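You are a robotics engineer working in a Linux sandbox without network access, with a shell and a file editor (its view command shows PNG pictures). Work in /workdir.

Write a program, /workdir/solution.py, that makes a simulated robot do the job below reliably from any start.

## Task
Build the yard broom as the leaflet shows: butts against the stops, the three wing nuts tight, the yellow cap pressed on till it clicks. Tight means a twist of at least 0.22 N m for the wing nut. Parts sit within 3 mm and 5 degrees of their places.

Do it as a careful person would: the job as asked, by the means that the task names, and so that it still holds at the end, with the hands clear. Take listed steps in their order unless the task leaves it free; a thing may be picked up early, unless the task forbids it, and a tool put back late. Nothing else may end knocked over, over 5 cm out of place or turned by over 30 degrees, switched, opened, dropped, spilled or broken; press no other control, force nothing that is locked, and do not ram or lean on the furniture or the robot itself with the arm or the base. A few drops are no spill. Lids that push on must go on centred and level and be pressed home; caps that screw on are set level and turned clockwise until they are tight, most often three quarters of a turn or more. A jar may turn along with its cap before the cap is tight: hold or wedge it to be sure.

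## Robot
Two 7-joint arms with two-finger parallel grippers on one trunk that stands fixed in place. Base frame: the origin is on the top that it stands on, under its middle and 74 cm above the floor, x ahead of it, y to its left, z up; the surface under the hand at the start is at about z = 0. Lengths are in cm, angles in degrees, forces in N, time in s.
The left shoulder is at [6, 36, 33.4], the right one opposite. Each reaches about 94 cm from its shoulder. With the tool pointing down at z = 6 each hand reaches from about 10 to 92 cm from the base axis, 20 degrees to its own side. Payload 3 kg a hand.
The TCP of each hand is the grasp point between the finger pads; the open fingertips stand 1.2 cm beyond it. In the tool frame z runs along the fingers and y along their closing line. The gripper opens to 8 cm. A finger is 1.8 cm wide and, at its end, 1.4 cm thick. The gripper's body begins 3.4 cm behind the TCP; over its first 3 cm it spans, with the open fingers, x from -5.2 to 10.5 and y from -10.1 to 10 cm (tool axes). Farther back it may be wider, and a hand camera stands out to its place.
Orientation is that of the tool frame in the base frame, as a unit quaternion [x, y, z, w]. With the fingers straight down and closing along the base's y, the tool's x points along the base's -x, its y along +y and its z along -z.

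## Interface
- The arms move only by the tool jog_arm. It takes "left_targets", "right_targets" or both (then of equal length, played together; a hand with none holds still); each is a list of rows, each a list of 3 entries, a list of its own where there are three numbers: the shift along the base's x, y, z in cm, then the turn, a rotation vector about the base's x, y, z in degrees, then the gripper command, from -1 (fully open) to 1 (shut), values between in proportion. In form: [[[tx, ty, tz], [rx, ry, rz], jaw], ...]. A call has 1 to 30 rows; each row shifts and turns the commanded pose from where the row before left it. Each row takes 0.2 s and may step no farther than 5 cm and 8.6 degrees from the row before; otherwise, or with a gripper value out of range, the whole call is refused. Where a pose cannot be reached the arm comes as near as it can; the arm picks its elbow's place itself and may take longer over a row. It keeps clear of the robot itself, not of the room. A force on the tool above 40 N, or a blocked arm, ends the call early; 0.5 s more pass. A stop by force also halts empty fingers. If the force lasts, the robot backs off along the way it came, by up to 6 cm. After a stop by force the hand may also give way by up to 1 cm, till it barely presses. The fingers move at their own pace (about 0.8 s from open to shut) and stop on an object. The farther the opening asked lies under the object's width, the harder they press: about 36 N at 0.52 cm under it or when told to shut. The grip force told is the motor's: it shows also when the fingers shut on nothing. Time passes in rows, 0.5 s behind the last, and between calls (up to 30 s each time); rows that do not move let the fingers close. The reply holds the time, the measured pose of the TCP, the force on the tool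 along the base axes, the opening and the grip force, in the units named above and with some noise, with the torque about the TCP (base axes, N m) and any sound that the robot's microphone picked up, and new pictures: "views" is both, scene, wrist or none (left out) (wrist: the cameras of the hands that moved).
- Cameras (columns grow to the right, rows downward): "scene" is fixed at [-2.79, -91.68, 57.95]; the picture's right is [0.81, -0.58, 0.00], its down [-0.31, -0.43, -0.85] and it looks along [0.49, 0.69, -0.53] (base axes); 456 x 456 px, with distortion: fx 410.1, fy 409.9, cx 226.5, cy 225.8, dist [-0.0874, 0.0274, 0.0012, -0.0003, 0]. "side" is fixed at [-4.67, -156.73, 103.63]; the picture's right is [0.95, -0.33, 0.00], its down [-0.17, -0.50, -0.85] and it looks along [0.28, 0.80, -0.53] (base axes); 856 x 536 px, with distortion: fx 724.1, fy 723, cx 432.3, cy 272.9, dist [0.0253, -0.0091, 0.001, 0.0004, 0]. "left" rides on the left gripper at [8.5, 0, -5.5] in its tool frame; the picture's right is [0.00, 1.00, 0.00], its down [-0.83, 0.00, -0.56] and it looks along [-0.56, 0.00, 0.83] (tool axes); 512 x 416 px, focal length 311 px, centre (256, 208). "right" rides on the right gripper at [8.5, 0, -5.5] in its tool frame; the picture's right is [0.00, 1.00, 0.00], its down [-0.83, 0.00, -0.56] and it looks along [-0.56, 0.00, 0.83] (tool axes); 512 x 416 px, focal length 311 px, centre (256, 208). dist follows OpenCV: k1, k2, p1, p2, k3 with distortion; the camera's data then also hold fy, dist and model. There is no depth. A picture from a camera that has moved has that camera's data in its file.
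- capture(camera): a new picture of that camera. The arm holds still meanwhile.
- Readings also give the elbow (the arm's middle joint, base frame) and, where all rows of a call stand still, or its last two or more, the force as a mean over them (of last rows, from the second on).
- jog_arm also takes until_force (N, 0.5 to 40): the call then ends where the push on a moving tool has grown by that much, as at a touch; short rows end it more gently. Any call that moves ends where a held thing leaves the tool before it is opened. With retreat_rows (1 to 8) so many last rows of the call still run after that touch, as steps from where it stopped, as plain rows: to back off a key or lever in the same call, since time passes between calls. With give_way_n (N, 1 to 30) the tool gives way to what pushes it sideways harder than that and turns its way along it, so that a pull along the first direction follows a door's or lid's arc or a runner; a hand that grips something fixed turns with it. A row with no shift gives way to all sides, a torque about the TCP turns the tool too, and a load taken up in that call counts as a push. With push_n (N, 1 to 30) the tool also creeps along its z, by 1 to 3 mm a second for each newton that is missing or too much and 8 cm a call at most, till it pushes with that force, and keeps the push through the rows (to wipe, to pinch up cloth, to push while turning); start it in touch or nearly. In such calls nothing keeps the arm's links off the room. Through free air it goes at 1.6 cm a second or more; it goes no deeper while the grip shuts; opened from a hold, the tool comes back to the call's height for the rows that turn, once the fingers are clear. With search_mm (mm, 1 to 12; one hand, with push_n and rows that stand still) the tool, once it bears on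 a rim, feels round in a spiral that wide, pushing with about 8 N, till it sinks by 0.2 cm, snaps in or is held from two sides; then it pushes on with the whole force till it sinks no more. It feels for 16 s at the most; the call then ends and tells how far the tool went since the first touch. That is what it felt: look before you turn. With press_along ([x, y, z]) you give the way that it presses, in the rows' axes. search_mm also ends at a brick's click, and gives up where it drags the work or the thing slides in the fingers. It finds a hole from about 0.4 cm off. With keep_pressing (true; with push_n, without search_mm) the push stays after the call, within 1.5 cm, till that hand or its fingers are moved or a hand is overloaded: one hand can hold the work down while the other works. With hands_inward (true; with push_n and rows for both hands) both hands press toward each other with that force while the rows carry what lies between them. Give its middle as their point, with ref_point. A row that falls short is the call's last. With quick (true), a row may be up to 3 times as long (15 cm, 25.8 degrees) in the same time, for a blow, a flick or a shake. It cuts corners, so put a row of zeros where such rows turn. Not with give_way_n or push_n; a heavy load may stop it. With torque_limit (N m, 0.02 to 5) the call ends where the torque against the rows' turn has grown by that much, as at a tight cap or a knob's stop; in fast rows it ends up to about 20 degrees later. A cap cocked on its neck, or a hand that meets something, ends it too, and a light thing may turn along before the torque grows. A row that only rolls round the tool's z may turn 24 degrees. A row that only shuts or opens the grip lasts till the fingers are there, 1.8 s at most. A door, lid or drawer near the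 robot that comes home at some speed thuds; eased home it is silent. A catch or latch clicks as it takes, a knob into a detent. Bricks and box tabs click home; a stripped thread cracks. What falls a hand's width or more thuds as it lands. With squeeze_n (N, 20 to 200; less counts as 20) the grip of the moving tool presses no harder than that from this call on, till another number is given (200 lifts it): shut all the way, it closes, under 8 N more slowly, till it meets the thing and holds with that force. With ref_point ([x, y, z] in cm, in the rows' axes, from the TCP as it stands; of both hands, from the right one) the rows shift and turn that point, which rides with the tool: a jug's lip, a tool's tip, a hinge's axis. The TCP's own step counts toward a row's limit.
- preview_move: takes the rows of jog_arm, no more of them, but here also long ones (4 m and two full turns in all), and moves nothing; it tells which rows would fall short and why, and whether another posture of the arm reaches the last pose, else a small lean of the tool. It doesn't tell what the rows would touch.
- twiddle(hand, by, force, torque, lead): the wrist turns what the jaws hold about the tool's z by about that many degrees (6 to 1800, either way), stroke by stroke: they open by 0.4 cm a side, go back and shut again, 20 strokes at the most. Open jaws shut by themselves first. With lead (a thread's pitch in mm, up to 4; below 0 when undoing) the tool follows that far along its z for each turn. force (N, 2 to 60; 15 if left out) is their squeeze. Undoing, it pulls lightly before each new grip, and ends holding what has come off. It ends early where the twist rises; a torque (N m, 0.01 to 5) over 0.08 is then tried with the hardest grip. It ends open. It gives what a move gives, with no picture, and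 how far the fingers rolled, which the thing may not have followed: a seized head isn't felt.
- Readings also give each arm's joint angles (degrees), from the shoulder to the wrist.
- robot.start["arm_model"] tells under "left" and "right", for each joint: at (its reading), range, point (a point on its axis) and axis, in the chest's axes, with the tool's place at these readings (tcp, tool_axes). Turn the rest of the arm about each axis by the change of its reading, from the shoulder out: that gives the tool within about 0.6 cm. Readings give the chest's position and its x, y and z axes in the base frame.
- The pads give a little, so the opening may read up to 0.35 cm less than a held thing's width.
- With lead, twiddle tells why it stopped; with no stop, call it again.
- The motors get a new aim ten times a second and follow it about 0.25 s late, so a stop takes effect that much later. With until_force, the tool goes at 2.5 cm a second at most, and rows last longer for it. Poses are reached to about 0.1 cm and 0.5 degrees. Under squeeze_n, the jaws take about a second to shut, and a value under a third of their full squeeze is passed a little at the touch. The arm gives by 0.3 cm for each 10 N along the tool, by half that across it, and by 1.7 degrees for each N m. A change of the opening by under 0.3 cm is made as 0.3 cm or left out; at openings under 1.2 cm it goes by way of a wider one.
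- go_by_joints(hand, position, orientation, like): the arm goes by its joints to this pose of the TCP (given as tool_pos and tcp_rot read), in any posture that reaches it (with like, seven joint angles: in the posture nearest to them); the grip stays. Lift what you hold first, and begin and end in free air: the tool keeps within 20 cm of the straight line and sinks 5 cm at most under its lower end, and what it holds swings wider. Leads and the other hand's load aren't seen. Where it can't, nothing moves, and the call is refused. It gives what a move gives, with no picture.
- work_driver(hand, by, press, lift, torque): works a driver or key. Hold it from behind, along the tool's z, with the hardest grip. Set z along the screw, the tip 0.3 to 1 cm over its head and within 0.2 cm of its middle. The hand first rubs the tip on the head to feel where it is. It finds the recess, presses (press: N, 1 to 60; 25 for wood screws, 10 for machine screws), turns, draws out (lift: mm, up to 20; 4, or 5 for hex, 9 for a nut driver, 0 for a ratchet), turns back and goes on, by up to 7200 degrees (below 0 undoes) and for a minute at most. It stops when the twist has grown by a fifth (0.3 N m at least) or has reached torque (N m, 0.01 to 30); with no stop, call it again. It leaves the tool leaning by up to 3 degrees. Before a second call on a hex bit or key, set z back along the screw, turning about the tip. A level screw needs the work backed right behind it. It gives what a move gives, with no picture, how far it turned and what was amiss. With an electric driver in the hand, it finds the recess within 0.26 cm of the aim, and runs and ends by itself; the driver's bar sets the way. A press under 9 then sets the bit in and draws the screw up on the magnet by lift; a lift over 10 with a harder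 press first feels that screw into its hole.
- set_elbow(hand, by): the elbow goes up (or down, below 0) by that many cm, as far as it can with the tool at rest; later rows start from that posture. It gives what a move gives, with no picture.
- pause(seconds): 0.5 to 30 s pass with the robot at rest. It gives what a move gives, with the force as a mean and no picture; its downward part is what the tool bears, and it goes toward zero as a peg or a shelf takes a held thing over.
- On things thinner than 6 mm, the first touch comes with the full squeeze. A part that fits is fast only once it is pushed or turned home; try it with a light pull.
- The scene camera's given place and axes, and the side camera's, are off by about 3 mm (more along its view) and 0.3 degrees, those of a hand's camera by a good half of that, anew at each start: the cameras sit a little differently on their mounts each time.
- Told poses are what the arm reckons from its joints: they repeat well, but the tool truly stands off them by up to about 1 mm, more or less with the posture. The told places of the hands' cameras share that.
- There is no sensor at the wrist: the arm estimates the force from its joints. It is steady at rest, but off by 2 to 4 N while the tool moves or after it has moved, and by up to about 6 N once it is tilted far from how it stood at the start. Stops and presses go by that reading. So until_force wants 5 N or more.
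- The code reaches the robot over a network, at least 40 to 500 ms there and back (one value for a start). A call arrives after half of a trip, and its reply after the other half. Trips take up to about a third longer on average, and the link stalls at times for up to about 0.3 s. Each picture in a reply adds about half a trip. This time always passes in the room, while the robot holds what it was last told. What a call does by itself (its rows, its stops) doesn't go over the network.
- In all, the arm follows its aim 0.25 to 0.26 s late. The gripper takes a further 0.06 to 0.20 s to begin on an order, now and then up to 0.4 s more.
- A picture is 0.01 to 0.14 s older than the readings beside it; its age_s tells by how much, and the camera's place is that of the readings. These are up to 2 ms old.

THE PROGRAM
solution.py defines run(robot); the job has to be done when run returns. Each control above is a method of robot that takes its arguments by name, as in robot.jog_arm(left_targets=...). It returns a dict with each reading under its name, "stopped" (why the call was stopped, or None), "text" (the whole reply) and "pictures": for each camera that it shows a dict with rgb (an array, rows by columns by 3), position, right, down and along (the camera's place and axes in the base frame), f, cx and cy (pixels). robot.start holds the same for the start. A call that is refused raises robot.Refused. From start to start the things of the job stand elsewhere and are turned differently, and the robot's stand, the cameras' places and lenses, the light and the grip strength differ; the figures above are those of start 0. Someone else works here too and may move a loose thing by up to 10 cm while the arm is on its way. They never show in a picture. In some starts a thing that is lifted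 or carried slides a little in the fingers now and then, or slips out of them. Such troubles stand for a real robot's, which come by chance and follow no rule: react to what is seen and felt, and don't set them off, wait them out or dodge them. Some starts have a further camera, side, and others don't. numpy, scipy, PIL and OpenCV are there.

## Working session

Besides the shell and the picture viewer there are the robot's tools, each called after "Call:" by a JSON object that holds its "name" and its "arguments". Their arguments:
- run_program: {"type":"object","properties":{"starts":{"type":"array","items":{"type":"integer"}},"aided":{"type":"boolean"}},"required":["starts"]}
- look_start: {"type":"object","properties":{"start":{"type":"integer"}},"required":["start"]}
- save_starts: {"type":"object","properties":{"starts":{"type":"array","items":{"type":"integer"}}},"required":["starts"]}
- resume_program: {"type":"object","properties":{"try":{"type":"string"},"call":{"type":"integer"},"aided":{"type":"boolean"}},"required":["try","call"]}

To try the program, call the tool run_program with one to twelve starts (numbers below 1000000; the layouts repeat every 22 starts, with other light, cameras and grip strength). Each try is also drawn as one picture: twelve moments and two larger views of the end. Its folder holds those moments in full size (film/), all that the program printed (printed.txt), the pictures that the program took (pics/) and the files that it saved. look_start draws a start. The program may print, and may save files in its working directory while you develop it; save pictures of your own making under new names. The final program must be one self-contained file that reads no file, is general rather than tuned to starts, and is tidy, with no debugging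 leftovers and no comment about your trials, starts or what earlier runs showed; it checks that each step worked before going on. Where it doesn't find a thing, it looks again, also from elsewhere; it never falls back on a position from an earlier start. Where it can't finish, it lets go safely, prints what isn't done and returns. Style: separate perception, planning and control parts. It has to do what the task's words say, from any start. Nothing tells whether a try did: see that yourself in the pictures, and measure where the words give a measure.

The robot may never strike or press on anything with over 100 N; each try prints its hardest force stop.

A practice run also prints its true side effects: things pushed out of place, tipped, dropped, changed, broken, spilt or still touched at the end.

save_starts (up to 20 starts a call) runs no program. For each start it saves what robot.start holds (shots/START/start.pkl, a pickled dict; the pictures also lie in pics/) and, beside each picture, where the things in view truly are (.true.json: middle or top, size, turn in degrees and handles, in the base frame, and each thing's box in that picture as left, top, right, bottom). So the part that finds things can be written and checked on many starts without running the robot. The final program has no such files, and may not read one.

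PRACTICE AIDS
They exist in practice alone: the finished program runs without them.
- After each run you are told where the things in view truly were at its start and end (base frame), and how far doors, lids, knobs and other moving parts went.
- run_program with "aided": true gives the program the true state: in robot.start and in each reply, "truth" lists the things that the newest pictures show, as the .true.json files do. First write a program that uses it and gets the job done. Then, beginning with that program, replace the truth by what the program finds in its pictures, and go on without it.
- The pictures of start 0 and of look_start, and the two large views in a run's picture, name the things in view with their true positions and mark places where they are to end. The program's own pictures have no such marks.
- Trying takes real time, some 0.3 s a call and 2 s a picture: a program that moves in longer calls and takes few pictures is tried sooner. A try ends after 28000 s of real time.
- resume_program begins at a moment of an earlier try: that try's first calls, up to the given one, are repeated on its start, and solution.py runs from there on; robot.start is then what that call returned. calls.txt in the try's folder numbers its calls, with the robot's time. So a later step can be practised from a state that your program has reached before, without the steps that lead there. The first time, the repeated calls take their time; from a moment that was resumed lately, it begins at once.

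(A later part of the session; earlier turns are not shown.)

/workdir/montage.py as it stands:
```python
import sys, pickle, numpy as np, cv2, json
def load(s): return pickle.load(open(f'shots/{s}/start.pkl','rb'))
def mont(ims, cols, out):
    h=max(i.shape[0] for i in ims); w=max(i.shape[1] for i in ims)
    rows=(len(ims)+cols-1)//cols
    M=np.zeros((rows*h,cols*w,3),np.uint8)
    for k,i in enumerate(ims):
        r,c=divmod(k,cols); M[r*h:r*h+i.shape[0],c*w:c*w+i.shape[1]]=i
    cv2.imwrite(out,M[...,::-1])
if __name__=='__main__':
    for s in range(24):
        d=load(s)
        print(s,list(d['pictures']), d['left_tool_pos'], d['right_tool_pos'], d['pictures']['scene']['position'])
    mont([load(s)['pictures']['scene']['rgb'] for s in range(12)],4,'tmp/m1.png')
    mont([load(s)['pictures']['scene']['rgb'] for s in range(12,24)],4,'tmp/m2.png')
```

View /workdir/tmp/m1.png

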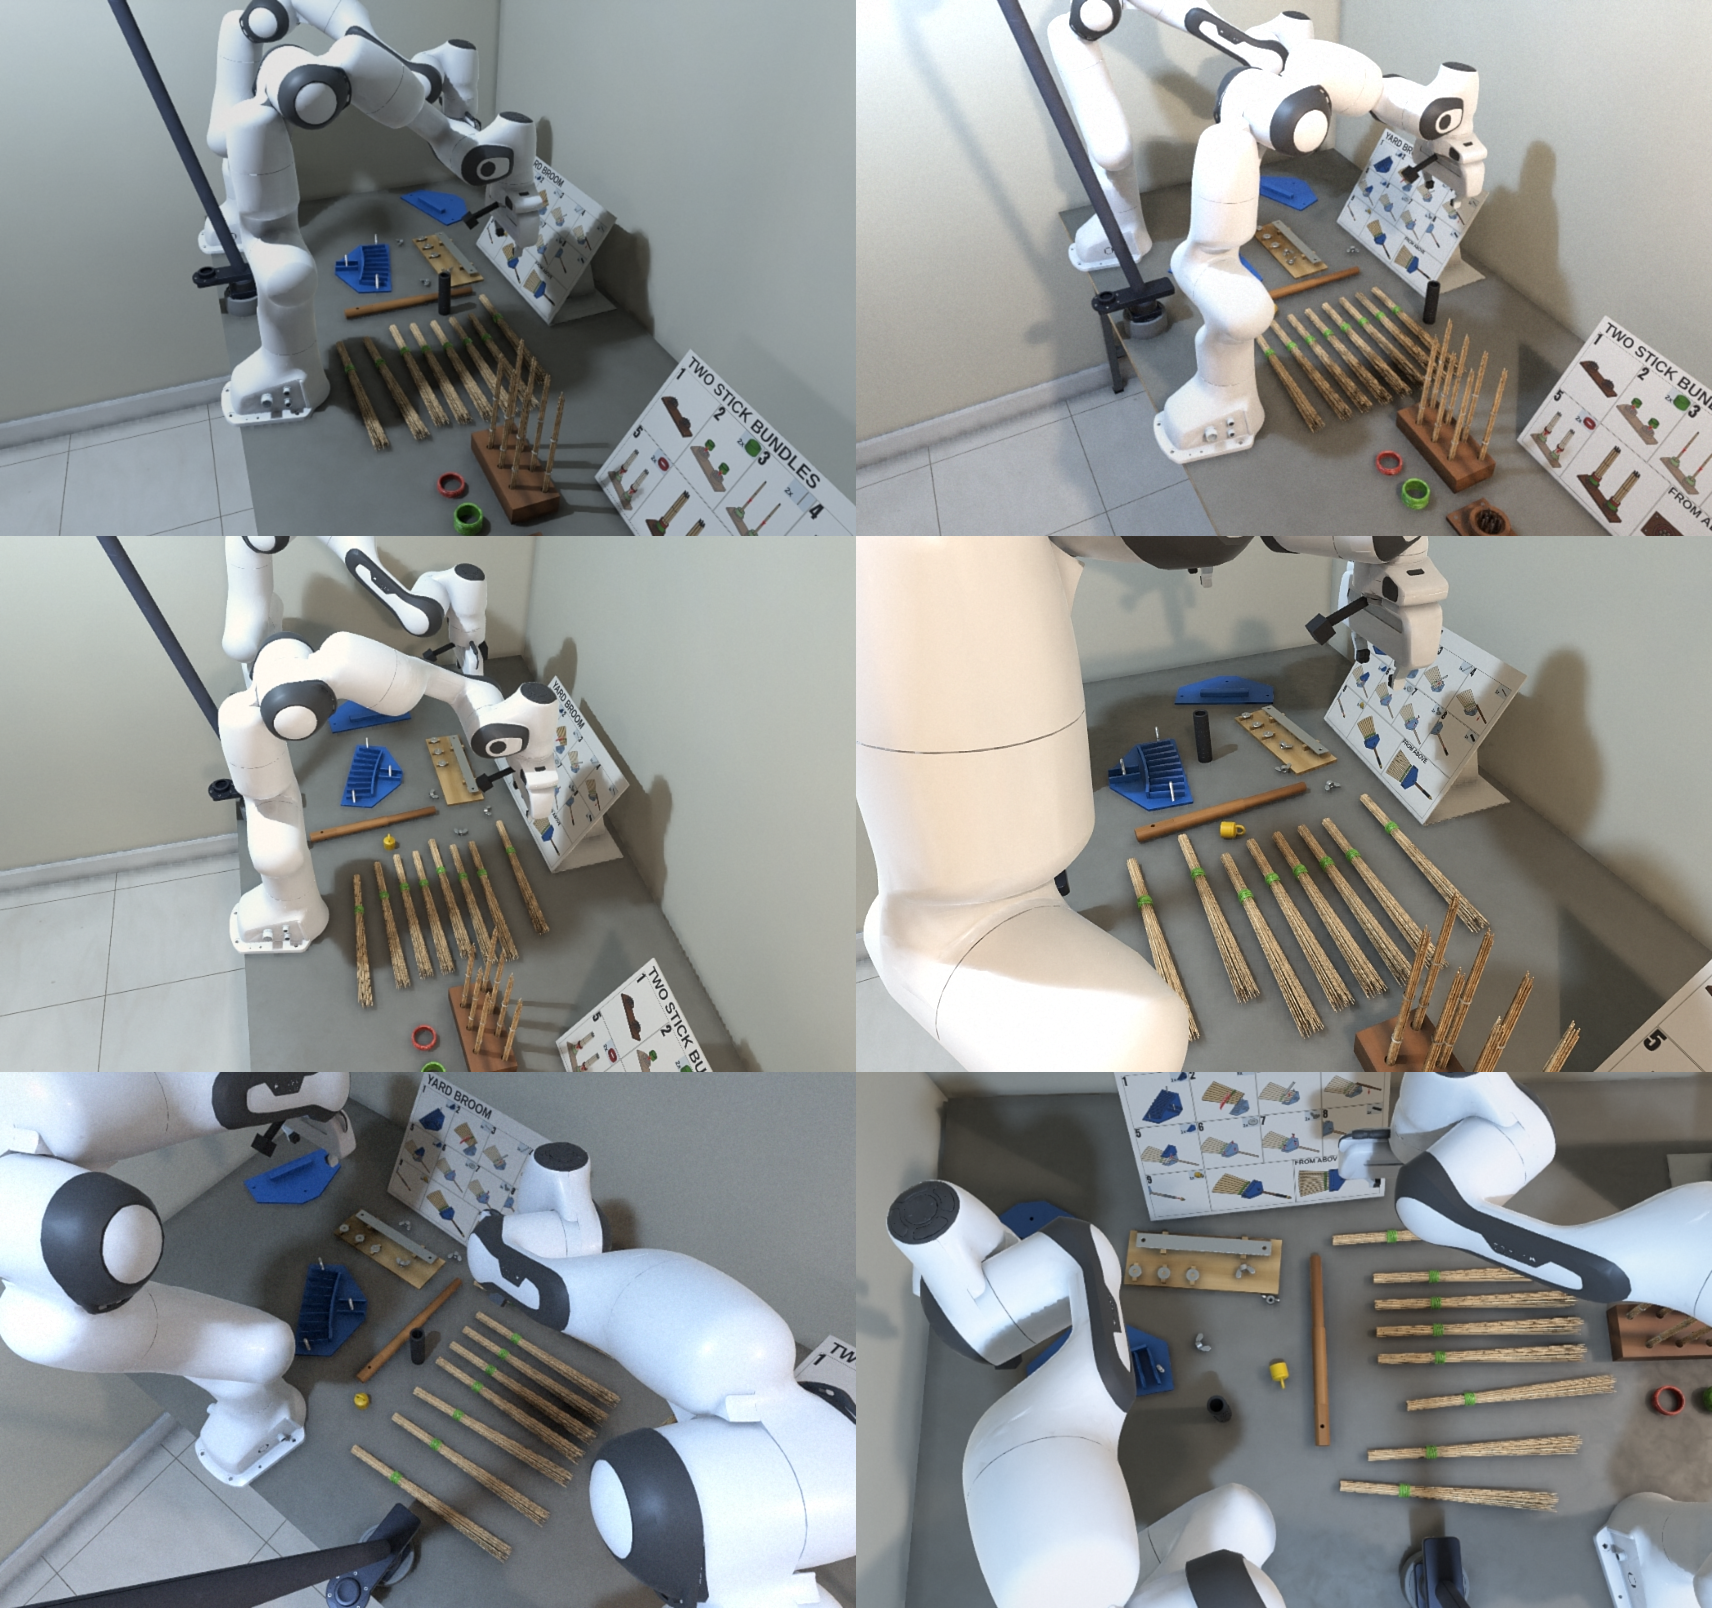

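```bash
cd /workdir; cat > t1.py <<'E'
from montage import *
from scipy.spatial.transform import Rotation as Rot
np.set_printoptions(precision=3,suppress=True,linewidth=200)
ims=[]
for s in range(24):
    d=load(s); out=[]
    for h in('left','right'):
        P=d['pictures'][h]; R=Rot.from_quat(d[h+'_tcp_rot']).as_matrix(); p=np.array(d[h+'_tool_pos'])
        C=np.stack([P['right'],P['down'],P['along']],1)
        Ct=R.T@C
        a=np.radians(34.2)
        N=np.array([[0,1,0],[-np.cos(a),0,-np.sin(a)],[-np.sin(a),0,np.cos(a)]]).T
        out.append(f"{R.T@(P['position']-p)} {np.degrees(Rot.from_matrix(N.T@Ct).as_rotvec())} f{P['f']} {P['cx']} {P['cy']} {P.get('dist')}")
        if s<12: ims.append(cv2.resize(np.hstack([P['rgb'][280:376,70:150],P['rgb'][280:376,362:442]]),None,fx=2,fy=2,interpolation=cv2.INTER_CUBIC))
    if s<12: print(s,*out)
mont(ims,4,'tmp/m1.png')
E
python3 t1.py
```

```text
0 [ 8.45  0.08 -5.5 ] [-0.013  0.062 -0.069] f311.0 256.0 208.0 None [ 8.48 -0.03 -5.48] [-0.016  0.073 -0.104] f311.0 256.0 208.0 None
1 [ 8.58 -0.1  -5.5 ] [-0.072 -0.007 -0.018] f311.0 256.0 208.0 None [ 8.521  0.043 -5.453] [-0.115  0.002 -0.057] f311.0 256.0 208.0 None
2 [ 8.39  0.04 -5.48] [-0.057  0.13  -0.015] f311.0 256.0 208.0 None [ 8.53 -0.05 -5.46] [-0.119  0.033 -0.006] f311.0 256.0 208.0 None
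3 [ 8.691 -0.05  -5.473] [-0.065 -0.036  0.026] f311.0 256.0 208.0 None [ 8.5   0.04 -5.48] [-0.041  0.012 -0.018] f311.0 256.0 208.0 None
4 [ 8.44  -0.153 -5.48 ] [-0.083 -0.016  0.101] f311.0 256.0 208.0 None [ 8.549 -0.016 -5.487] [-0.051  0.01   0.035] f311.0 256.0 208.0 None
5 [ 8.37  0.04 -5.5 ] [ 0.017  0.051 -0.034] f311.0 256.0 208.0 None [ 8.509 -0.064 -5.487] [0.024 0.052 0.09 ] f311.0 256.0 208.0 None
6 [ 8.499 -0.133 -5.497] [-0.071 -0.009  0.036] f311.0 256.0 208.0 None [ 8.531  0.02  -5.483] [-0.115  0.001  0.079] f311.0 256.0 208.0 None
7 [ 8.42  0.1  -5.51] [-0.021  0.041  0.061] f311.0 256.0 208.0 None [ 8.489 -0.03  -5.467] [-0.017  0.03   0.035] f311.0 256.0 208.0 None
8 [ 8.36   0.018 -5.49 ] [0.038 0.035 0.03 ] f311.0 256.0 208.0 None [ 8.499 -0.039 -5.487] [0.019 0.07  0.014] f311.0 256.0 208.0 None
9 [ 8.39  -0.015 -5.48 ] [-0.07  -0.096  0.108] f311.0 256.0 208.0 None [ 8.53 -0.06 -5.46] [-0.04   0.029  0.047] f311.0 256.0 208.0 None
10 [ 8.36   0.024 -5.49 ] [ 0.008 -0.001 -0.047] f311.0 256.0 208.0 None [ 8.519 -0.05  -5.457] [ 0.065 -0.042  0.024] f311.0 256.0 208.0 None
11 [ 8.4  -0.1  -5.48] [ 0.033 -0.126 -0.036] f311.0 256.0 208.0 None [ 8.56 -0.03 -5.45] [ 0.101 -0.088  0.   ] f311.0 256.0 208.0 None
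```

View /workdir/tmp/m1.png

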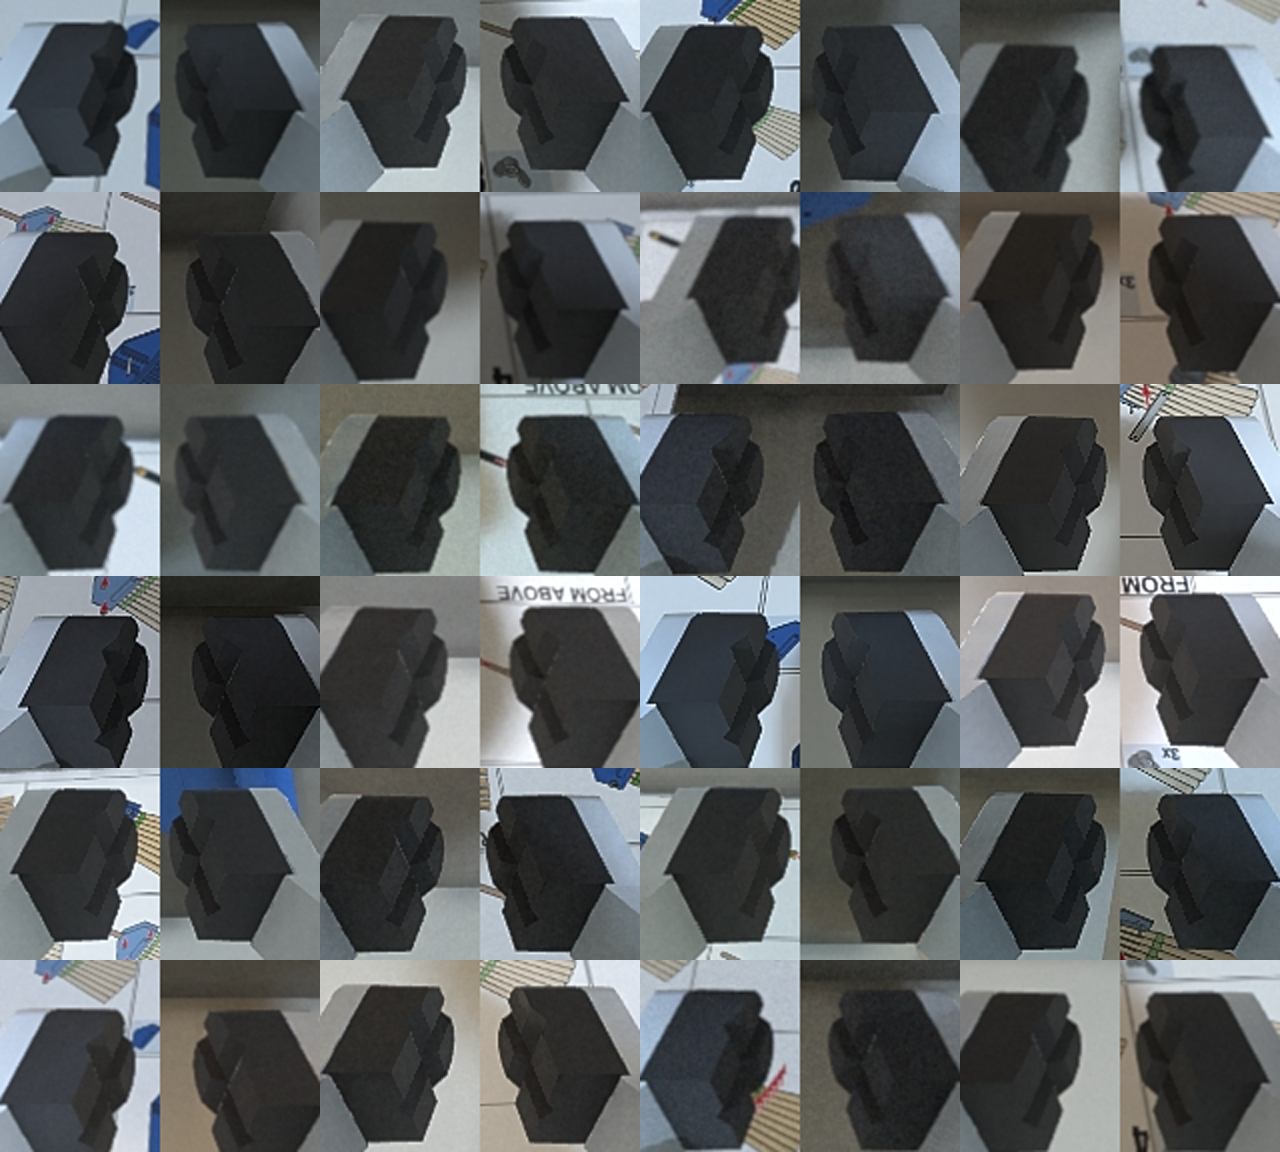

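```bash
cd /workdir; mkdir -p dev; cat > dev/explib.py <<'E'
import numpy as np, cv2, pickle, os
from scipy.spatial.transform import Rotation as Rot
np.set_printoptions(precision=2,suppress=True,linewidth=200)
DOWN=Rot.from_quat([0,1,0,0])
def ori(yaw=0,pitch=0,roll=0):
    """pitch>0: fingers point ahead (away from camera side)"""
    return Rot.from_euler('z',yaw,degrees=True)*Rot.from_euler('y',-pitch,degrees=True)*Rot.from_euler('x',roll,degrees=True)*DOWN
class X:
    def __init__(s,robot):
        s.robot=robot; s.last=robot.start; s.k=0
        s.st={h:[np.array(robot.start[h+'_tool_pos']),Rot.from_quat(robot.start[h+'_tcp_rot']),-1 if robot.start[h+'_width']>7.9 else 1] for h in('left','right')}
    def pose(s,h): return np.array(s.last[h+'_tool_pos']),Rot.from_quat(s.last[h+'_tcp_rot'])
    def sync(s,h): s.st[h][:2]=s.pose(h)
    def go(s,h,p=None,R=None,jaw=None,step=4.5,astep=8,quiet=False,**kw):
        p0,R0,j0=s.st[h]; p=p0 if p is None else np.array(p,float); R=R0 if R is None else R; jaw=j0 if jaw is None else jaw
        d=p-p0; rv=np.degrees((R*R0.inv()).as_rotvec())
        n=int(max(1,np.ceil(np.linalg.norm(d)/step),np.ceil(np.linalg.norm(rv)/astep)))
        rows=[[list(d/n),list(rv/n),float(jaw)]]*n
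        s.st[h]=[p,R,jaw]
        while rows:
            r=s.robot.jog_arm(**{h+'_targets':rows[:30]},**kw); rows=rows[30:]; s.last=r
            if r['stopped']: s.sync(h); break
        if not quiet or r['stopped']:
            pm,Rm=s.pose(h)
            print(f"{r['clock']:.1f}",h,p,'err',pm-p,np.degrees((Rm*R.inv()).as_rotvec()),'F',r[h+'_wrist_force'],'w',r[h+'_width'],r[h+'_grip_force'],r['stopped'] or '',r.get('sound') or '')
        return r
    def by(s,h,d,**kw): return s.go(h,s.st[h][0]+np.array(d,float),**kw)
    def jaw(s,h,width,**kw): return s.go(h,jaw=1-width/4,**kw)
    def shot(s,h,name=None):
        r=s.robot.capture(camera=h)
        P=dict(r['pictures'][h]); name=name or f's{s.k:02d}'; s.k+=1
        if h in s.st:
            P['tool_p'],R=s.pose(h); P['tool_R']=R.as_matrix(); P['width']=s.last[h+'_width']; P['hand']=h
        P['truth']=r.get('truth')
        pickle.dump(P,open(name+'.pkl','wb'))
        return r
    def look(s,h,target,dist,yaw=0,pitch=0,name=None,px=(256,170)):
        R=ori(yaw,pitch); a=np.radians(34.2)
        C=np.array([[0,1,0],[-np.cos(a),0,-np.sin(a)],[-np.sin(a),0,np.cos(a)]]).T
        d=C@np.array([(px[0]-256)/311,(px[1]-208)/311,1]); d/=np.linalg.norm(d)
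        p=np.array(target)-R.apply(np.array([8.5,0,-5.5])+dist*d)
        s.go(h,p,R); return s.shot(h,name)
E
cat > solution.py <<'E'
import sys; sys.path.insert(0,'/workdir/dev')
from explib import *
def run(robot):
    x=X(robot)
    x.go('right',[35,-40,35],ori(0,-15)); x.shot('right','sv0')
    x.go('right',[28,-14,35],ori(0,-30)); x.shot('right','sv1')
    x.go('right',[35,-45,35],ori(0,0))
    x.go('left',[40,10,35],ori(0,0))
    S=[31.6,7.3,1]
    for yaw in (-100,-50,0,50):
        x.look('left',S,27,yaw,0,f'shell{yaw}')
    for yaw in (70,-15,-105):
        x.look('left',S,27,yaw,-26,f'shellT{yaw}')
    x.look('left',[31.6,7.3,1],27,-180,-26,f'shellT-180')
    x.look('left',[31.6,7.3,1],22,-195,10,f'shellF')
    x.look('left',[31.6,7.3,1],25,-100,0,f'shellG')
    print(x.last['text'])
    x.look('left',[31.6,7.3,1],25,-15,0,f'shellH')
    x.look('left',[26.5,8.6,1],16,-15,-10,f'chan')
    x.look('left',[36,14,1],16,-15,-10,f'groove')
    x.look('left',[53,6,1],25,0,-20,f'tray')
    x.look('left',[51.3,10.5,1.8],15,0,-10,f'washers')
    x.look('left',[52,-4,1.8],15,0,-10,f'nutup')
    x.look('left',[52,-4,1.8],15,-70,0,f'nutup2')
    x.look('left',[45,17,1],15,-70,0,f'nutly2')
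    x.look('left',[45,17,1],15,0,-20,f'nutly')
    x.go('left',[45,20,25],ori(0,0))
    x.look('left',[64.5,36.4,1],27,0,-20,f'cover')
    x.look('left',[64.5,36.4,1],25,20,0,f'cover2')
    x.look('left',[45,36.4,1],45,70,0,f'wall')
    x.go('left',[45,25,30],ori(0,0))
    x.look('right',[38,-13.5,1],32,90,-15,f'handle')
    x.look('right',[25,-13.5,1],17,90,-15,f'handle1')
    x.look('right',[25,-13.5,1],17,0,0,f'handle2')
    x.go('right',[35,-30,25],ori(0,0))
    x.look('right',[45.6,-19.1,6],22,0,0,f'grip')
    x.look('right',[36,-38,1],30,0,-20,f'bundles')
    x.look('right',[36,-28,1],16,0,-20,f'butts')
E
```

```text
(no output)
```

Call:
{"name": "run_program", "arguments": {"starts": [0], "aided": true}}

```text
start 0: the program ran to its end; ended at 74 s after 65 calls; force stops 0; side effects: none; picture: runs/004_start0/film.png
truly, at the start (base frame, cm): grooved broom shell middle [31.6, 7.3, 2.4], turned 165.0 degrees; broom bundle middle [18.3, -41.6, 1.2], turned -89.0 degrees; broom bundle middle [25.6, -41.7, 1.2], turned -86.0 degrees; broom bundle middle [31.6, -39.5, 1.2], turned -90.0 degrees; broom bundle middle [36.2, -40.4, 1.2], turned -90.0 degrees; broom bundle middle [41.2, -41.0, 1.2], turned -90.0 degrees; broom bundle middle [46.0, -41.0, 1.2], turned -90.0 degrees; broom bundle middle [50.8, -41.0, 1.2], turned -90.0 degrees; broom bundle middle [56.5, -34.4, 1.2], turned -90.0 degrees; broom handle middle [38.5, -13.5, 1.2], turned -180.0 degrees; handle grip middle [45.6, -19.1, 5.5], turned -115.0 degrees; clamp bar middle [57.2, 4.3, 2.2], turned 3.0 degrees; broom head cover middle [64.5, 36.4, 1.1], turned 19.0 degrees; washer middle [51.0, 15.5, 1.8], turned 93.0 degrees; washer middle [51.3, 10.5, 1.8],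 turned 93.0 degrees; washer middle [51.6, 5.5, 1.8], turned 93.0 degrees
truly, at the end (base frame, cm): grooved broom shell middle [31.6, 7.3, 2.4], turned 165.0 degrees; broom bundle middle [18.3, -41.6, 1.2], turned -89.0 degrees; broom bundle middle [25.6, -41.7, 1.2], turned -86.0 degrees; broom bundle middle [31.6, -39.5, 1.2], turned -90.0 degrees; broom bundle middle [36.2, -40.4, 1.2], turned -90.0 degrees; broom bundle middle [41.2, -41.0, 1.2], turned -90.0 degrees; broom bundle middle [46.0, -41.0, 1.2], turned -90.0 degrees; broom bundle middle [50.8, -41.0, 1.2], turned -90.0 degrees; broom bundle middle [56.5, -34.4, 1.2], turned -90.0 degrees; broom handle middle [38.5, -13.5, 1.2], turned -180.0 degrees; handle grip middle [45.6, -19.1, 5.5], turned -115.0 degrees; clamp bar middle [57.2, 4.3, 2.2], turned 3.0 degrees; broom head cover middle [64.5, 36.4, 1.1], turned 19.0 degrees; washer middle [51.0, 15.5, 1.8], turned 93.0 degrees; washer middle [51.3, 10.5, 1.8], turned 93.0 degrees; washer middle [51.6, 5.5, 1.8], turned 93.0 degrees
.02]
right_width: 8.0
right_grip_force: 0.0
right_joint angles: [-4.7, -47.5, -11.0, 156.5, -8.6, 70.7, -9.3]
right_elbow: [-11.89, -36.11, 60.66]
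left joints allow a turn about the tool's z of: [200.0, -220.0]
chest position: [0.0, 0.01, 33.4]
chest axes: [[1.0, 0.0, 0.0], [0.0, 1.0, 0.0], [0.0, 0.0, 1.0]]
34.8 left [28.76  8.06 17.73] err [ 0.14 -0.02 -0.05] [-0.14 -0.21  0.18] F [1.0, 2.0, 2.9] w 8.0 0.0  
35.8 left [29.08  7.91  9.39] err [ 0.1   0.01 -0.02] [-0.04  0.08 -0.12] F [0.6, 0.3, 1.2] w 8.0 0.1  
37.2 left [38.58 13.31  9.39] err [ 0.1   0.07 -0.05] [-0.04  0.08 -0.12] F [0.4, 0.9, 2.7] w 8.0 0.0  
38.9 left [55.96  6.   17.73] err [0.15 0.01 0.03] [-0.04  0.15 -0.23] F [1.0, 1.9, 0.9] w 8.0 0.0  
40.1 left [54.27 10.5   9.23] err [ 0.09 -0.01  0.05] [-0.02 -0.02 -0.23] F [2.2, 1.1, 0.9] w 8.0 0.0  
42.3 left [54.97 -4.    9.23] err [ 0.11  0.05 -0.01] [ 0.09 -0.02 -0.24] F [-0.2, 0.4, 1.3] w 8.0 0.0  
45.5 left [52.56 -5.54  9.64] err [ 0.1 -0.   0. ] [ 0.06 -0.32 -0.05] F [0.6, 0.3, 0.9] w 8.0 0.0  
47.3 left [45.56 15.46  8.84] err [ 0.08  0.06 -0.04] [-0.04 -0.25 -0.05] F [1.6, 0.4, 1.9] w 8.0 0.1  
49.9 left [49.22 17.    7.81] err [ 0.17  0.01 -0.03] [ 0.23 -0.08 -0.04] F [0.4, -0.4, 3.8] w 8.0 0.1  
51.5 left [45. 20. 25.] err [ 0.17  0.   -0.07] [ 0.11 -0.11 -0.11] F [0.2, 0.1, 0.8] w 8.0 0.0  
53.4 left [67.21 36.4  19.71] err [ 0.16 -0.01 -0.07] [-0.21  0.17  0.15] F [0.2, -0.8, 1.5] w 8.0 0.0  
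55.0 left [61.74 35.39 17.73] err [ 0.11 -0.   -0.08] [-0.09 -0.13  0.15] F [0.5, 0.8, 1.4] w 8.0 0.1  
57.0 left [40.86 25.04 35.51] err [ 0.17  0.   -0.1 ] [0.25 0.04 0.3 ] F [3.9, -1.5, 1.5] w 8.0 0.1  
59.4 left [45. 25. 30.] err [ 0.12  0.   -0.06] [ 0.11 -0.11 -0.23] F [0.6, 0.8, 0.6] w 8.0 0.0  
62.4 right [ 38.   -13.49  24.76] err [0.06 0.08 0.05] [-0.11  0.16 -0.02] F [1.0, -0.6, -0.1] w 8.0 0.1  
64.2 right [ 25.   -10.32  10.1 ] err [-0.01  0.05  0.08] [ 0.13 -0.08  0.01] F [0.9, -1.0, -0.2] w 8.0 0.0  
67.2 right [ 25.72 -13.5   10.62] err [ 0.09 -0.03  0.  ] [ 0.11 -0.11 -0.46] F [-0.2, -0.4, 0.4] w 8.0 0.1  
69.3 right [ 35. -30.  25.] err [ 0.05 -0.04  0.11] [ 0.34 -0.11  0.  ] F [0.0, 0.3, 0.1] w 8.0 0.1  
70.7 right [ 44.03 -19.1   20.06] err [ 0.09 -0.03  0.03] [-0.11  0.23 -0.11] F [0.5, -0.1, 0.3] w 8.0 0.0  
72.3 right [ 38.33 -38.    22.69] err [ 0.   -0.05 -0.03] [ 0.32 -0.08 -0.17] F [1.0, 2.1, -0.9] w 8.0 0.1  
73.7 right [ 40.09 -28.     8.8 ] err [0.02 0.06 0.05] [-0.13  0.15 -0.09] F [0.6, 1.5, 0.6] w 8.0 0.0
```

```bash
cd /workdir; head -c 2600 runs/004_start0/printed.txt; cat > dev/vis.py <<'E'
import pickle, numpy as np, cv2
np.set_printoptions(precision=3,suppress=True,linewidth=200)
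def L(run,name): return pickle.load(open(f'/workdir/runs/{run}/{name}.pkl','rb'))
def mont(ims, cols, out='/workdir/tmp/m.png',scale=1):
    if scale!=1: ims=[cv2.resize(i,None,fx=scale,fy=scale,interpolation=cv2.INTER_CUBIC if scale>1 else cv2.INTER_AREA) for i in ims]
    h=max(i.shape[0] for i in ims); w=max(i.shape[1] for i in ims)
    rows=(len(ims)+cols-1)//cols
    M=np.zeros((rows*h,cols*w,3),np.uint8)
    for k,i in enumerate(ims):
        r,c=divmod(k,cols); M[r*h:r*h+i.shape[0],c*w:c*w+i.shape[1]]=i
    cv2.imwrite(out,M[...,::-1])
E
cd dev; python3 -c "
from vis import *
N='sv0 sv1 shell-100 shell0 shellT70 shellT-15 shellT-105 shellF chan groove tray wall'.split()
mont([L('004_start0',n)['rgb'] for n in N],3)
for n in N:
    P=L('004_start0',n); print(n,P['tool_R'].T@(P['position']-P['tool_p']),P['tool_R'].T@P['along'],P['tool_R'].T@P['right'])
"
```

```text
1.8 right [ 35. -40.  35.] err [-0.02  0.05 -0.07] [ 0.13 -0.07  0.1 ] F [1.2, 0.9, -0.1] w 8.0 0.0  
3.8 right [ 28. -14.  35.] err [-0.06 -0.01 -0.02] [-0.33 -0.2   0.09] F [-0.6, 2.1, 0.6] w 8.0 0.0  
6.0 right [ 35. -45.  35.] err [0.01 0.   0.04] [0.34 0.34 0.11] F [1.2, 0.9, 0.7] w 8.0 0.0  
7.5 left [40. 10. 35.] err [-0.03  0.03 -0.04] [ 0.   -0.34  0.  ] F [-0.3, 1.2, 1.7] w 8.0 0.0  
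10.7 left [32.27 11.1  19.51] err [-0.01 -0.04  0.07] [-0.16  0.01 -0.3 ] F [-1.0, 0.2, 1.8] w 8.0 0.1  
12.7 left [29.12 10.25 19.51] err [ 0.05 -0.05  0.04] [ 0.11 -0.3   0.2 ] F [1.8, 0.1, 2.4] w 8.0 0.2  
14.9 left [27.74  7.3  19.51] err [-0.   -0.05  0.06] [ 0.11 -0.11  0.11] F [2.4, 0.5, 3.1] w 8.0 0.0  
17.0 left [29.12  4.35 19.51] err [ 0.03 -0.11  0.01] [-0.15  0.06  0.31] F [1.8, -0.1, 3.3] w 8.0 0.0  
18.7 left [33.19 11.67 19.32] err [ 0.03 -0.1   0.05] [-0.07  0.02 -0.24] F [0.6, 0.1, 2.2] w 8.0 0.0  
21.5 left [36.09  6.1  19.32] err [ 0.03 -0.08  0.03] [-0.2   0.02 -0.17] F [0.1, 0.5, 2.2] w 8.0 0.0  
24.6 left [30.4   2.81 19.32] err [ 0.02 -0.01  0.02] [ 0.05 -0.15 -0.3 ] F [0.3, 1.1, -1.8] w 8.0 0.1  
27.2 left [26.95  7.3  19.32] err [-0.02 -0.06  0.03] [ 0.27 -0.02 -0.17] F [2.4, 0.4, 1.4] w 8.0 0.0  
28.9 left [35.45  6.27 14.58] err [ 0.06 -0.07  0.  ] [ 0.07  0.07 -0.13] F [-1.1, -0.6, 1.7] w 8.0 0.1  
32.0 left [32.11 10.2  17.73] err [0.01 0.   0.01] [-0.01 -0.16  0.34] F [0.7, 0.3, 2.7] w 8.0 0.0  
clock: 32.0
left_tool_pos: [32.12, 10.2, 17.74]
left_tcp_rot: [0.764, 0.645, 0.001, 0.001]
left_wrist_force: [0.7, 0.3, 2.7]
left_moment: [0.03, 0.02, 0.09]
left_width: 8.0
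left_grip_force: 0.0
left_joint angles: [48.3, -14.7, -4.0, 161.5, -1.9, 33.0, -53.7]
left_elbow: [6.41, 36.41, 66.11]
right_tool_pos: [35.01, -45.02, 35.02]
right_tcp_rot: [-0.001, 1.0, 0.0, 0.0]
right_wrist_force: [0.5, 0.8, -0.1]
right_moment: [-0.29, 0.09, -0.02]
right_width: 8.0
right_grip_force: 0.0
right_joint angles: [-4.7, -47.5, -11.0, 156.5, -8.6, 70.7, -9.3]
right_elbow: [-11.89, -36.11, 60.66]
left joints allow a turn about the tool's z of: [200.0, -220.0]
chest position: [0.0, 0.01, 33.4]
chest axes: [[1.0, 0.0, 0.0], [0.0, 1.0, 0.0], [0.0, 0.0, 1.0]]
34.8 left [28.76  8.06 17.73] err [ 0.14 -0.02 -0.05] [-0.14 -0.21  0.18] F [1.0, 2.0, 2.9] w 8.0 0.0  
35.8 left [29.08  7.91  9.39] err [ 0.1   0.01 -0.02] [-0.04  0.08 -0.12] F [0.6, 0.3, 1.2] w 8.0 0.1  
37.2 left [38.58 13.31  9.39] err [ 0.1   0.07 -0.05] [-0.04  0.08 -0.12] F [0.4, 0.9, 2.7] w 8.0 0.0  
38.9 left [55.96  6.   17.73] err [0.15 0.01 0.03] [-0.04  0.15 -0.23] F [1.0, 1.9, 0.9] w 8.0 0.0  
40.sv0 [ 8.476 -0.042 -5.471] [-0.563  0.     0.827] [0.003 1.    0.001]
sv1 [ 8.463 -0.055 -5.502] [-0.562  0.001  0.827] [0.002 1.    0.001]
shell-100 [ 8.609  0.03  -5.514] [-0.561  0.002  0.828] [ 0.003  1.    -0.001]
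shell0 [ 8.409  0.108 -5.517] [-0.562 -0.     0.827] [0.001 1.    0.001]
shellT70 [ 8.387 -0.012 -5.559] [-0.562 -0.001  0.827] [0.001 1.    0.002]
shellT-15 [ 8.453  0.098 -5.516] [-0.563  0.     0.827] [0.002 1.    0.001]
shellT-105 [ 8.586  0.028 -5.461] [-0.563  0.001  0.827] [0.003 1.    0.001]
shellF [ 8.549 -0.104 -5.491] [-0.563  0.003  0.826] [ 0.002  1.    -0.002]
chan [ 8.456  0.096 -5.517] [-0.562  0.001  0.827] [0.003 1.    0.001]
groove [ 8.495  0.096 -5.5  ] [-0.563  0.     0.827] [0.002 1.    0.001]
tray [ 8.475  0.04  -5.476] [-0.563  0.     0.827] [0.002 1.    0.001]
wall [ 8.363 -0.037 -5.503] [-0.561  0.     0.828] [0.001 1.    0.   ]
```

View /workdir/tmp/m.png

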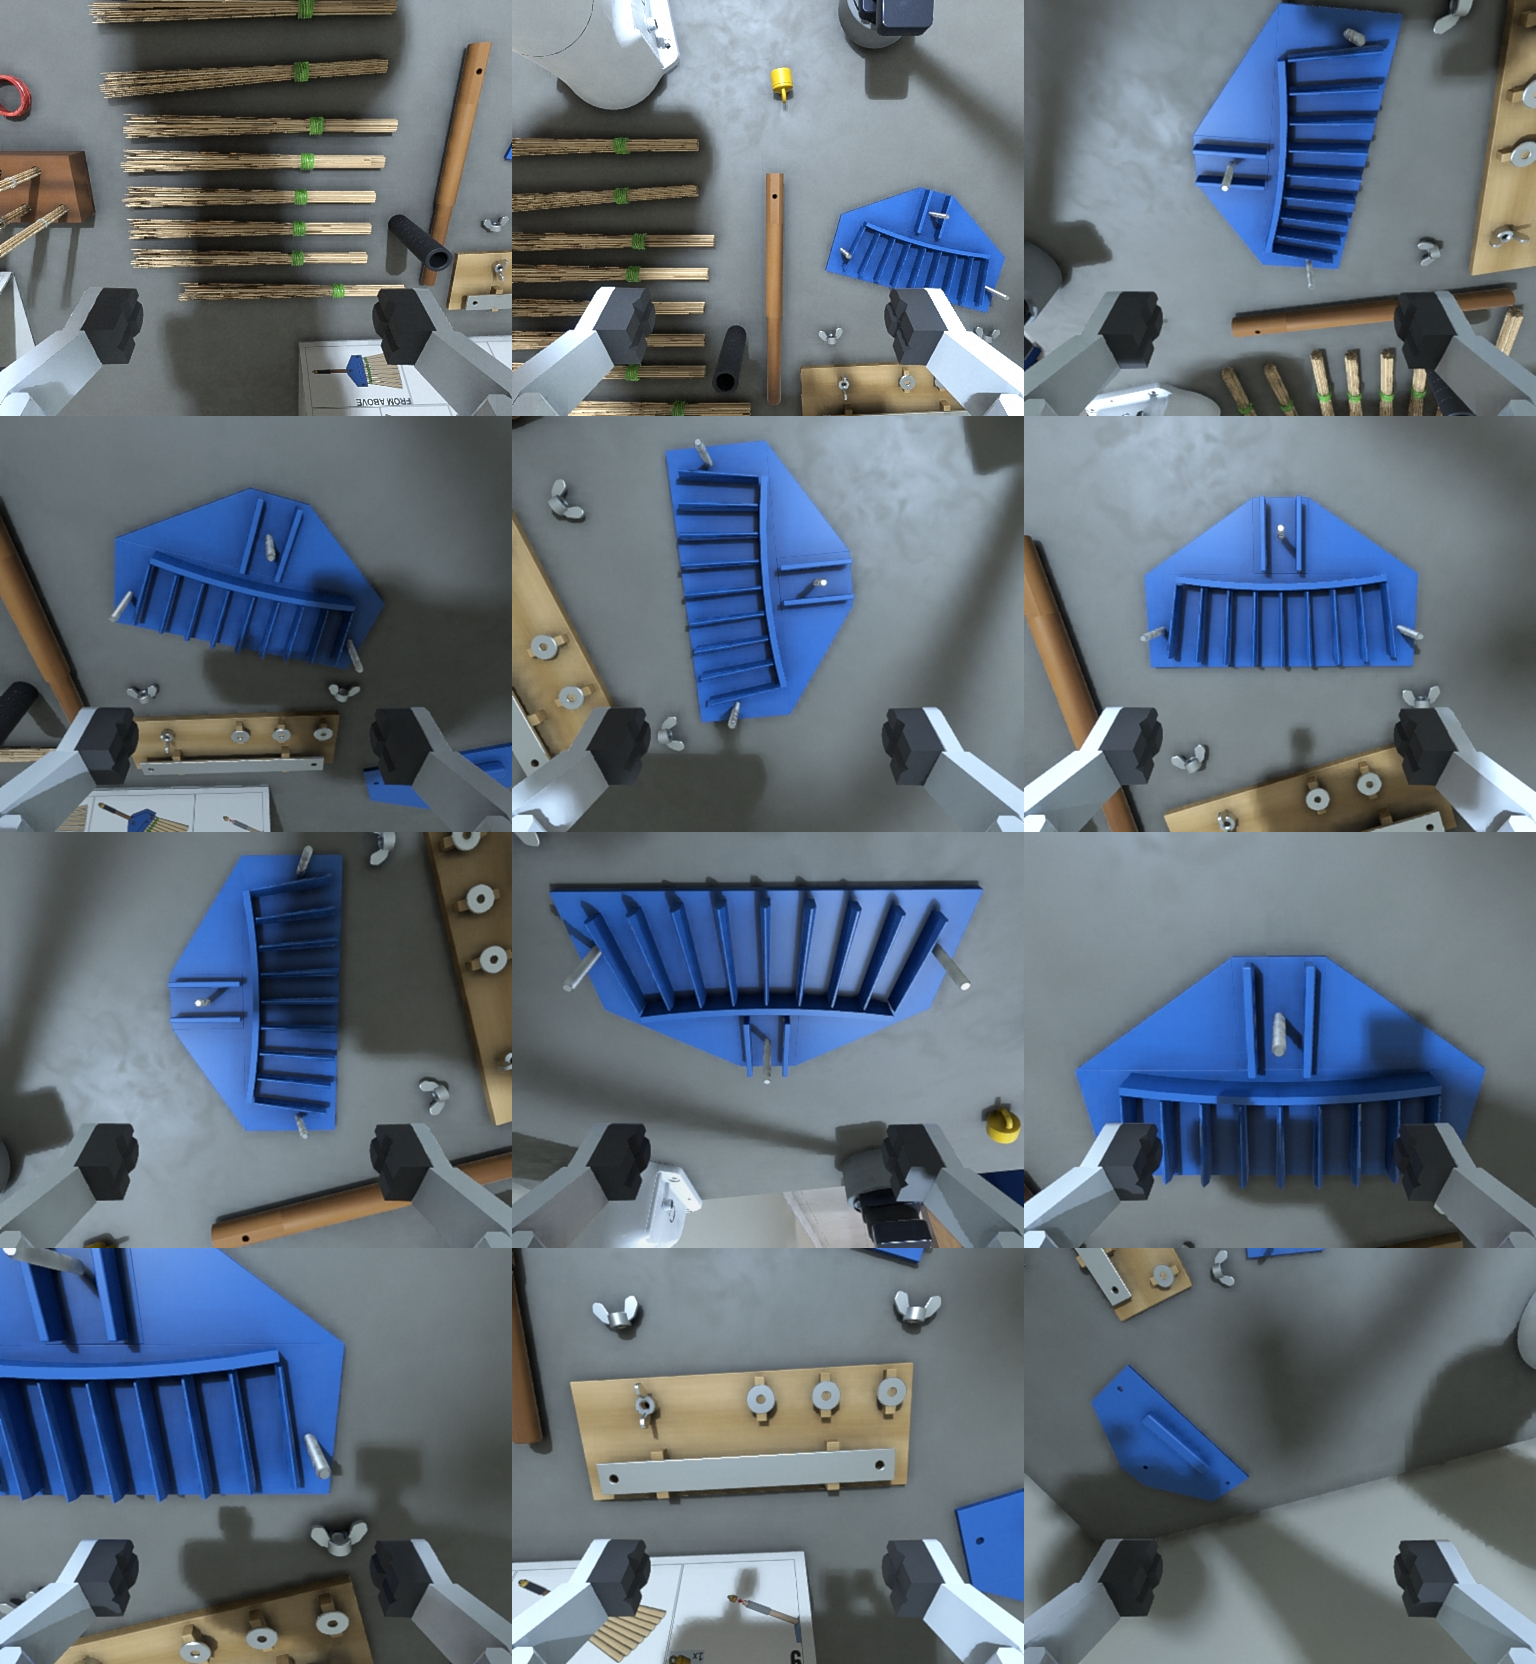

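```bash
cd /workdir/dev; cat >> vis.py <<'E'
from scipy.spatial.transform import Rotation as Rot
def cam(P,corr=None):
    C=np.stack([P['right'],P['down'],P['along']],1); u,_,vt=np.linalg.svd(C); C=u@vt; p=np.array(P['position'],float)
    if corr is not None:
        p=p+C@corr[:3]; C=C@Rot.from_rotvec(np.radians(corr[3:6])).as_matrix()
    return C,p
def proj(P,X,corr=None):
    C,p=cam(P,corr); q=(np.asarray(X)-p)@C
    return q[...,:2]/q[...,2:]*P['f']+[P['cx'],P['cy']]
def ortho(P,o,ex,ey,xr,yr,res,corr=None,grid=1,gain=1):
    xs=np.arange(xr[0],xr[1],res); ys=np.arange(yr[1],yr[0],-res)
    X=np.array(o)+xs[None,:,None]*np.array(ex)+ys[:,None,None]*np.array(ey)
    uv=proj(P,X,corr).astype(np.float32)
    im=cv2.remap(P['rgb'],uv[...,0],uv[...,1],cv2.INTER_CUBIC)
    im=np.clip(im*float(gain),0,255).astype(np.uint8)
    if grid:
        for x in np.arange(np.ceil(xr[0]/grid)*grid,xr[1],grid):
            u=int(round((x-xr[0])/res))
            cv2.putText(im,f'{x:g}',(u-5,10),0,0.35,(255,255,0),1)
            for y in np.arange(np.ceil(yr[0]/grid)*grid,yr[1],grid):
                v=int(round((yr[1]-y)/res)); im[max(v-1,0):v+1,max(u-1,0):u+1]=(255,0,0)
        for y in np.arange(np.ceil(yr[0]/grid)*grid,yr[1],grid):
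            v=int(round((yr[1]-y)/res)); cv2.putText(im,f'{y:g}',(0,v+4),0,0.35,(255,255,0),1)
    return im
def ax(yaw):
    a=np.radians(yaw); return np.array([np.cos(a),np.sin(a),0]),np.array([-np.sin(a),np.cos(a),0])
E
python3 -c "
from vis import *
ex,ey=ax(165)
mont([ortho(L('004_start0',n),[31.6,7.3,z],ex,ey,(-9,9),(-13,13),0.03,gain=1.4) for n,z in (('shellT-15',.3),('shellT-15',2.3),('shellT-180',2.3))],3)
"
```

```text
(no output)
```

View /workdir/tmp/m.png

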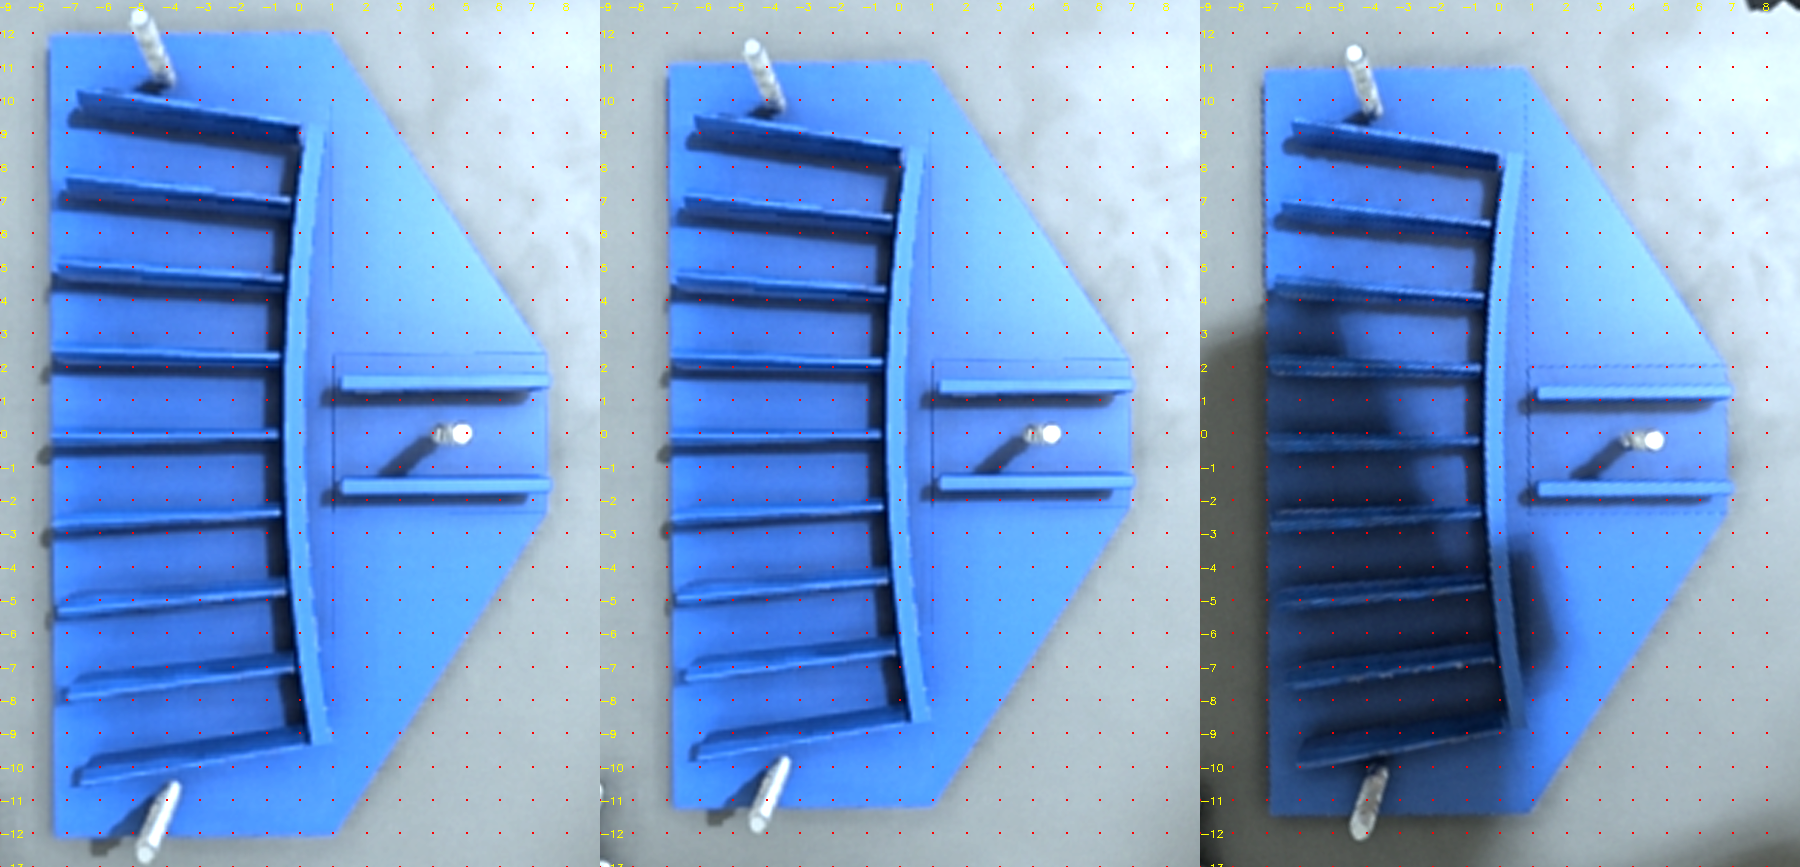

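```bash
cd /workdir/dev; python3 -c "
from vis import *
ims=[]
def crop(n,cx,cy,r,g=1.3):
    im=L('004_start0',n)['rgb']; c=im[max(cy-r,0):cy+r,max(cx-r,0):cx+r]; return np.clip(cv2.resize(c,(400,400),interpolation=cv2.INTER_CUBIC)*g,0,255).astype(np.uint8)
ims=[crop('washers',256,170,60),crop('nutup',256,170,60),crop('nutup2',256,170,60),crop('nutly',256,170,60),crop('nutly2',256,170,60),crop('handle1',256,170,130),crop('handle2',256,170,130),crop('grip',256,170,100),crop('butts',256,170,170),crop('cover',256,170,170),crop('cover2',256,170,170),crop('shellF',490,290,22)]
mont(ims,4)
"
```

```text
(no output)
```

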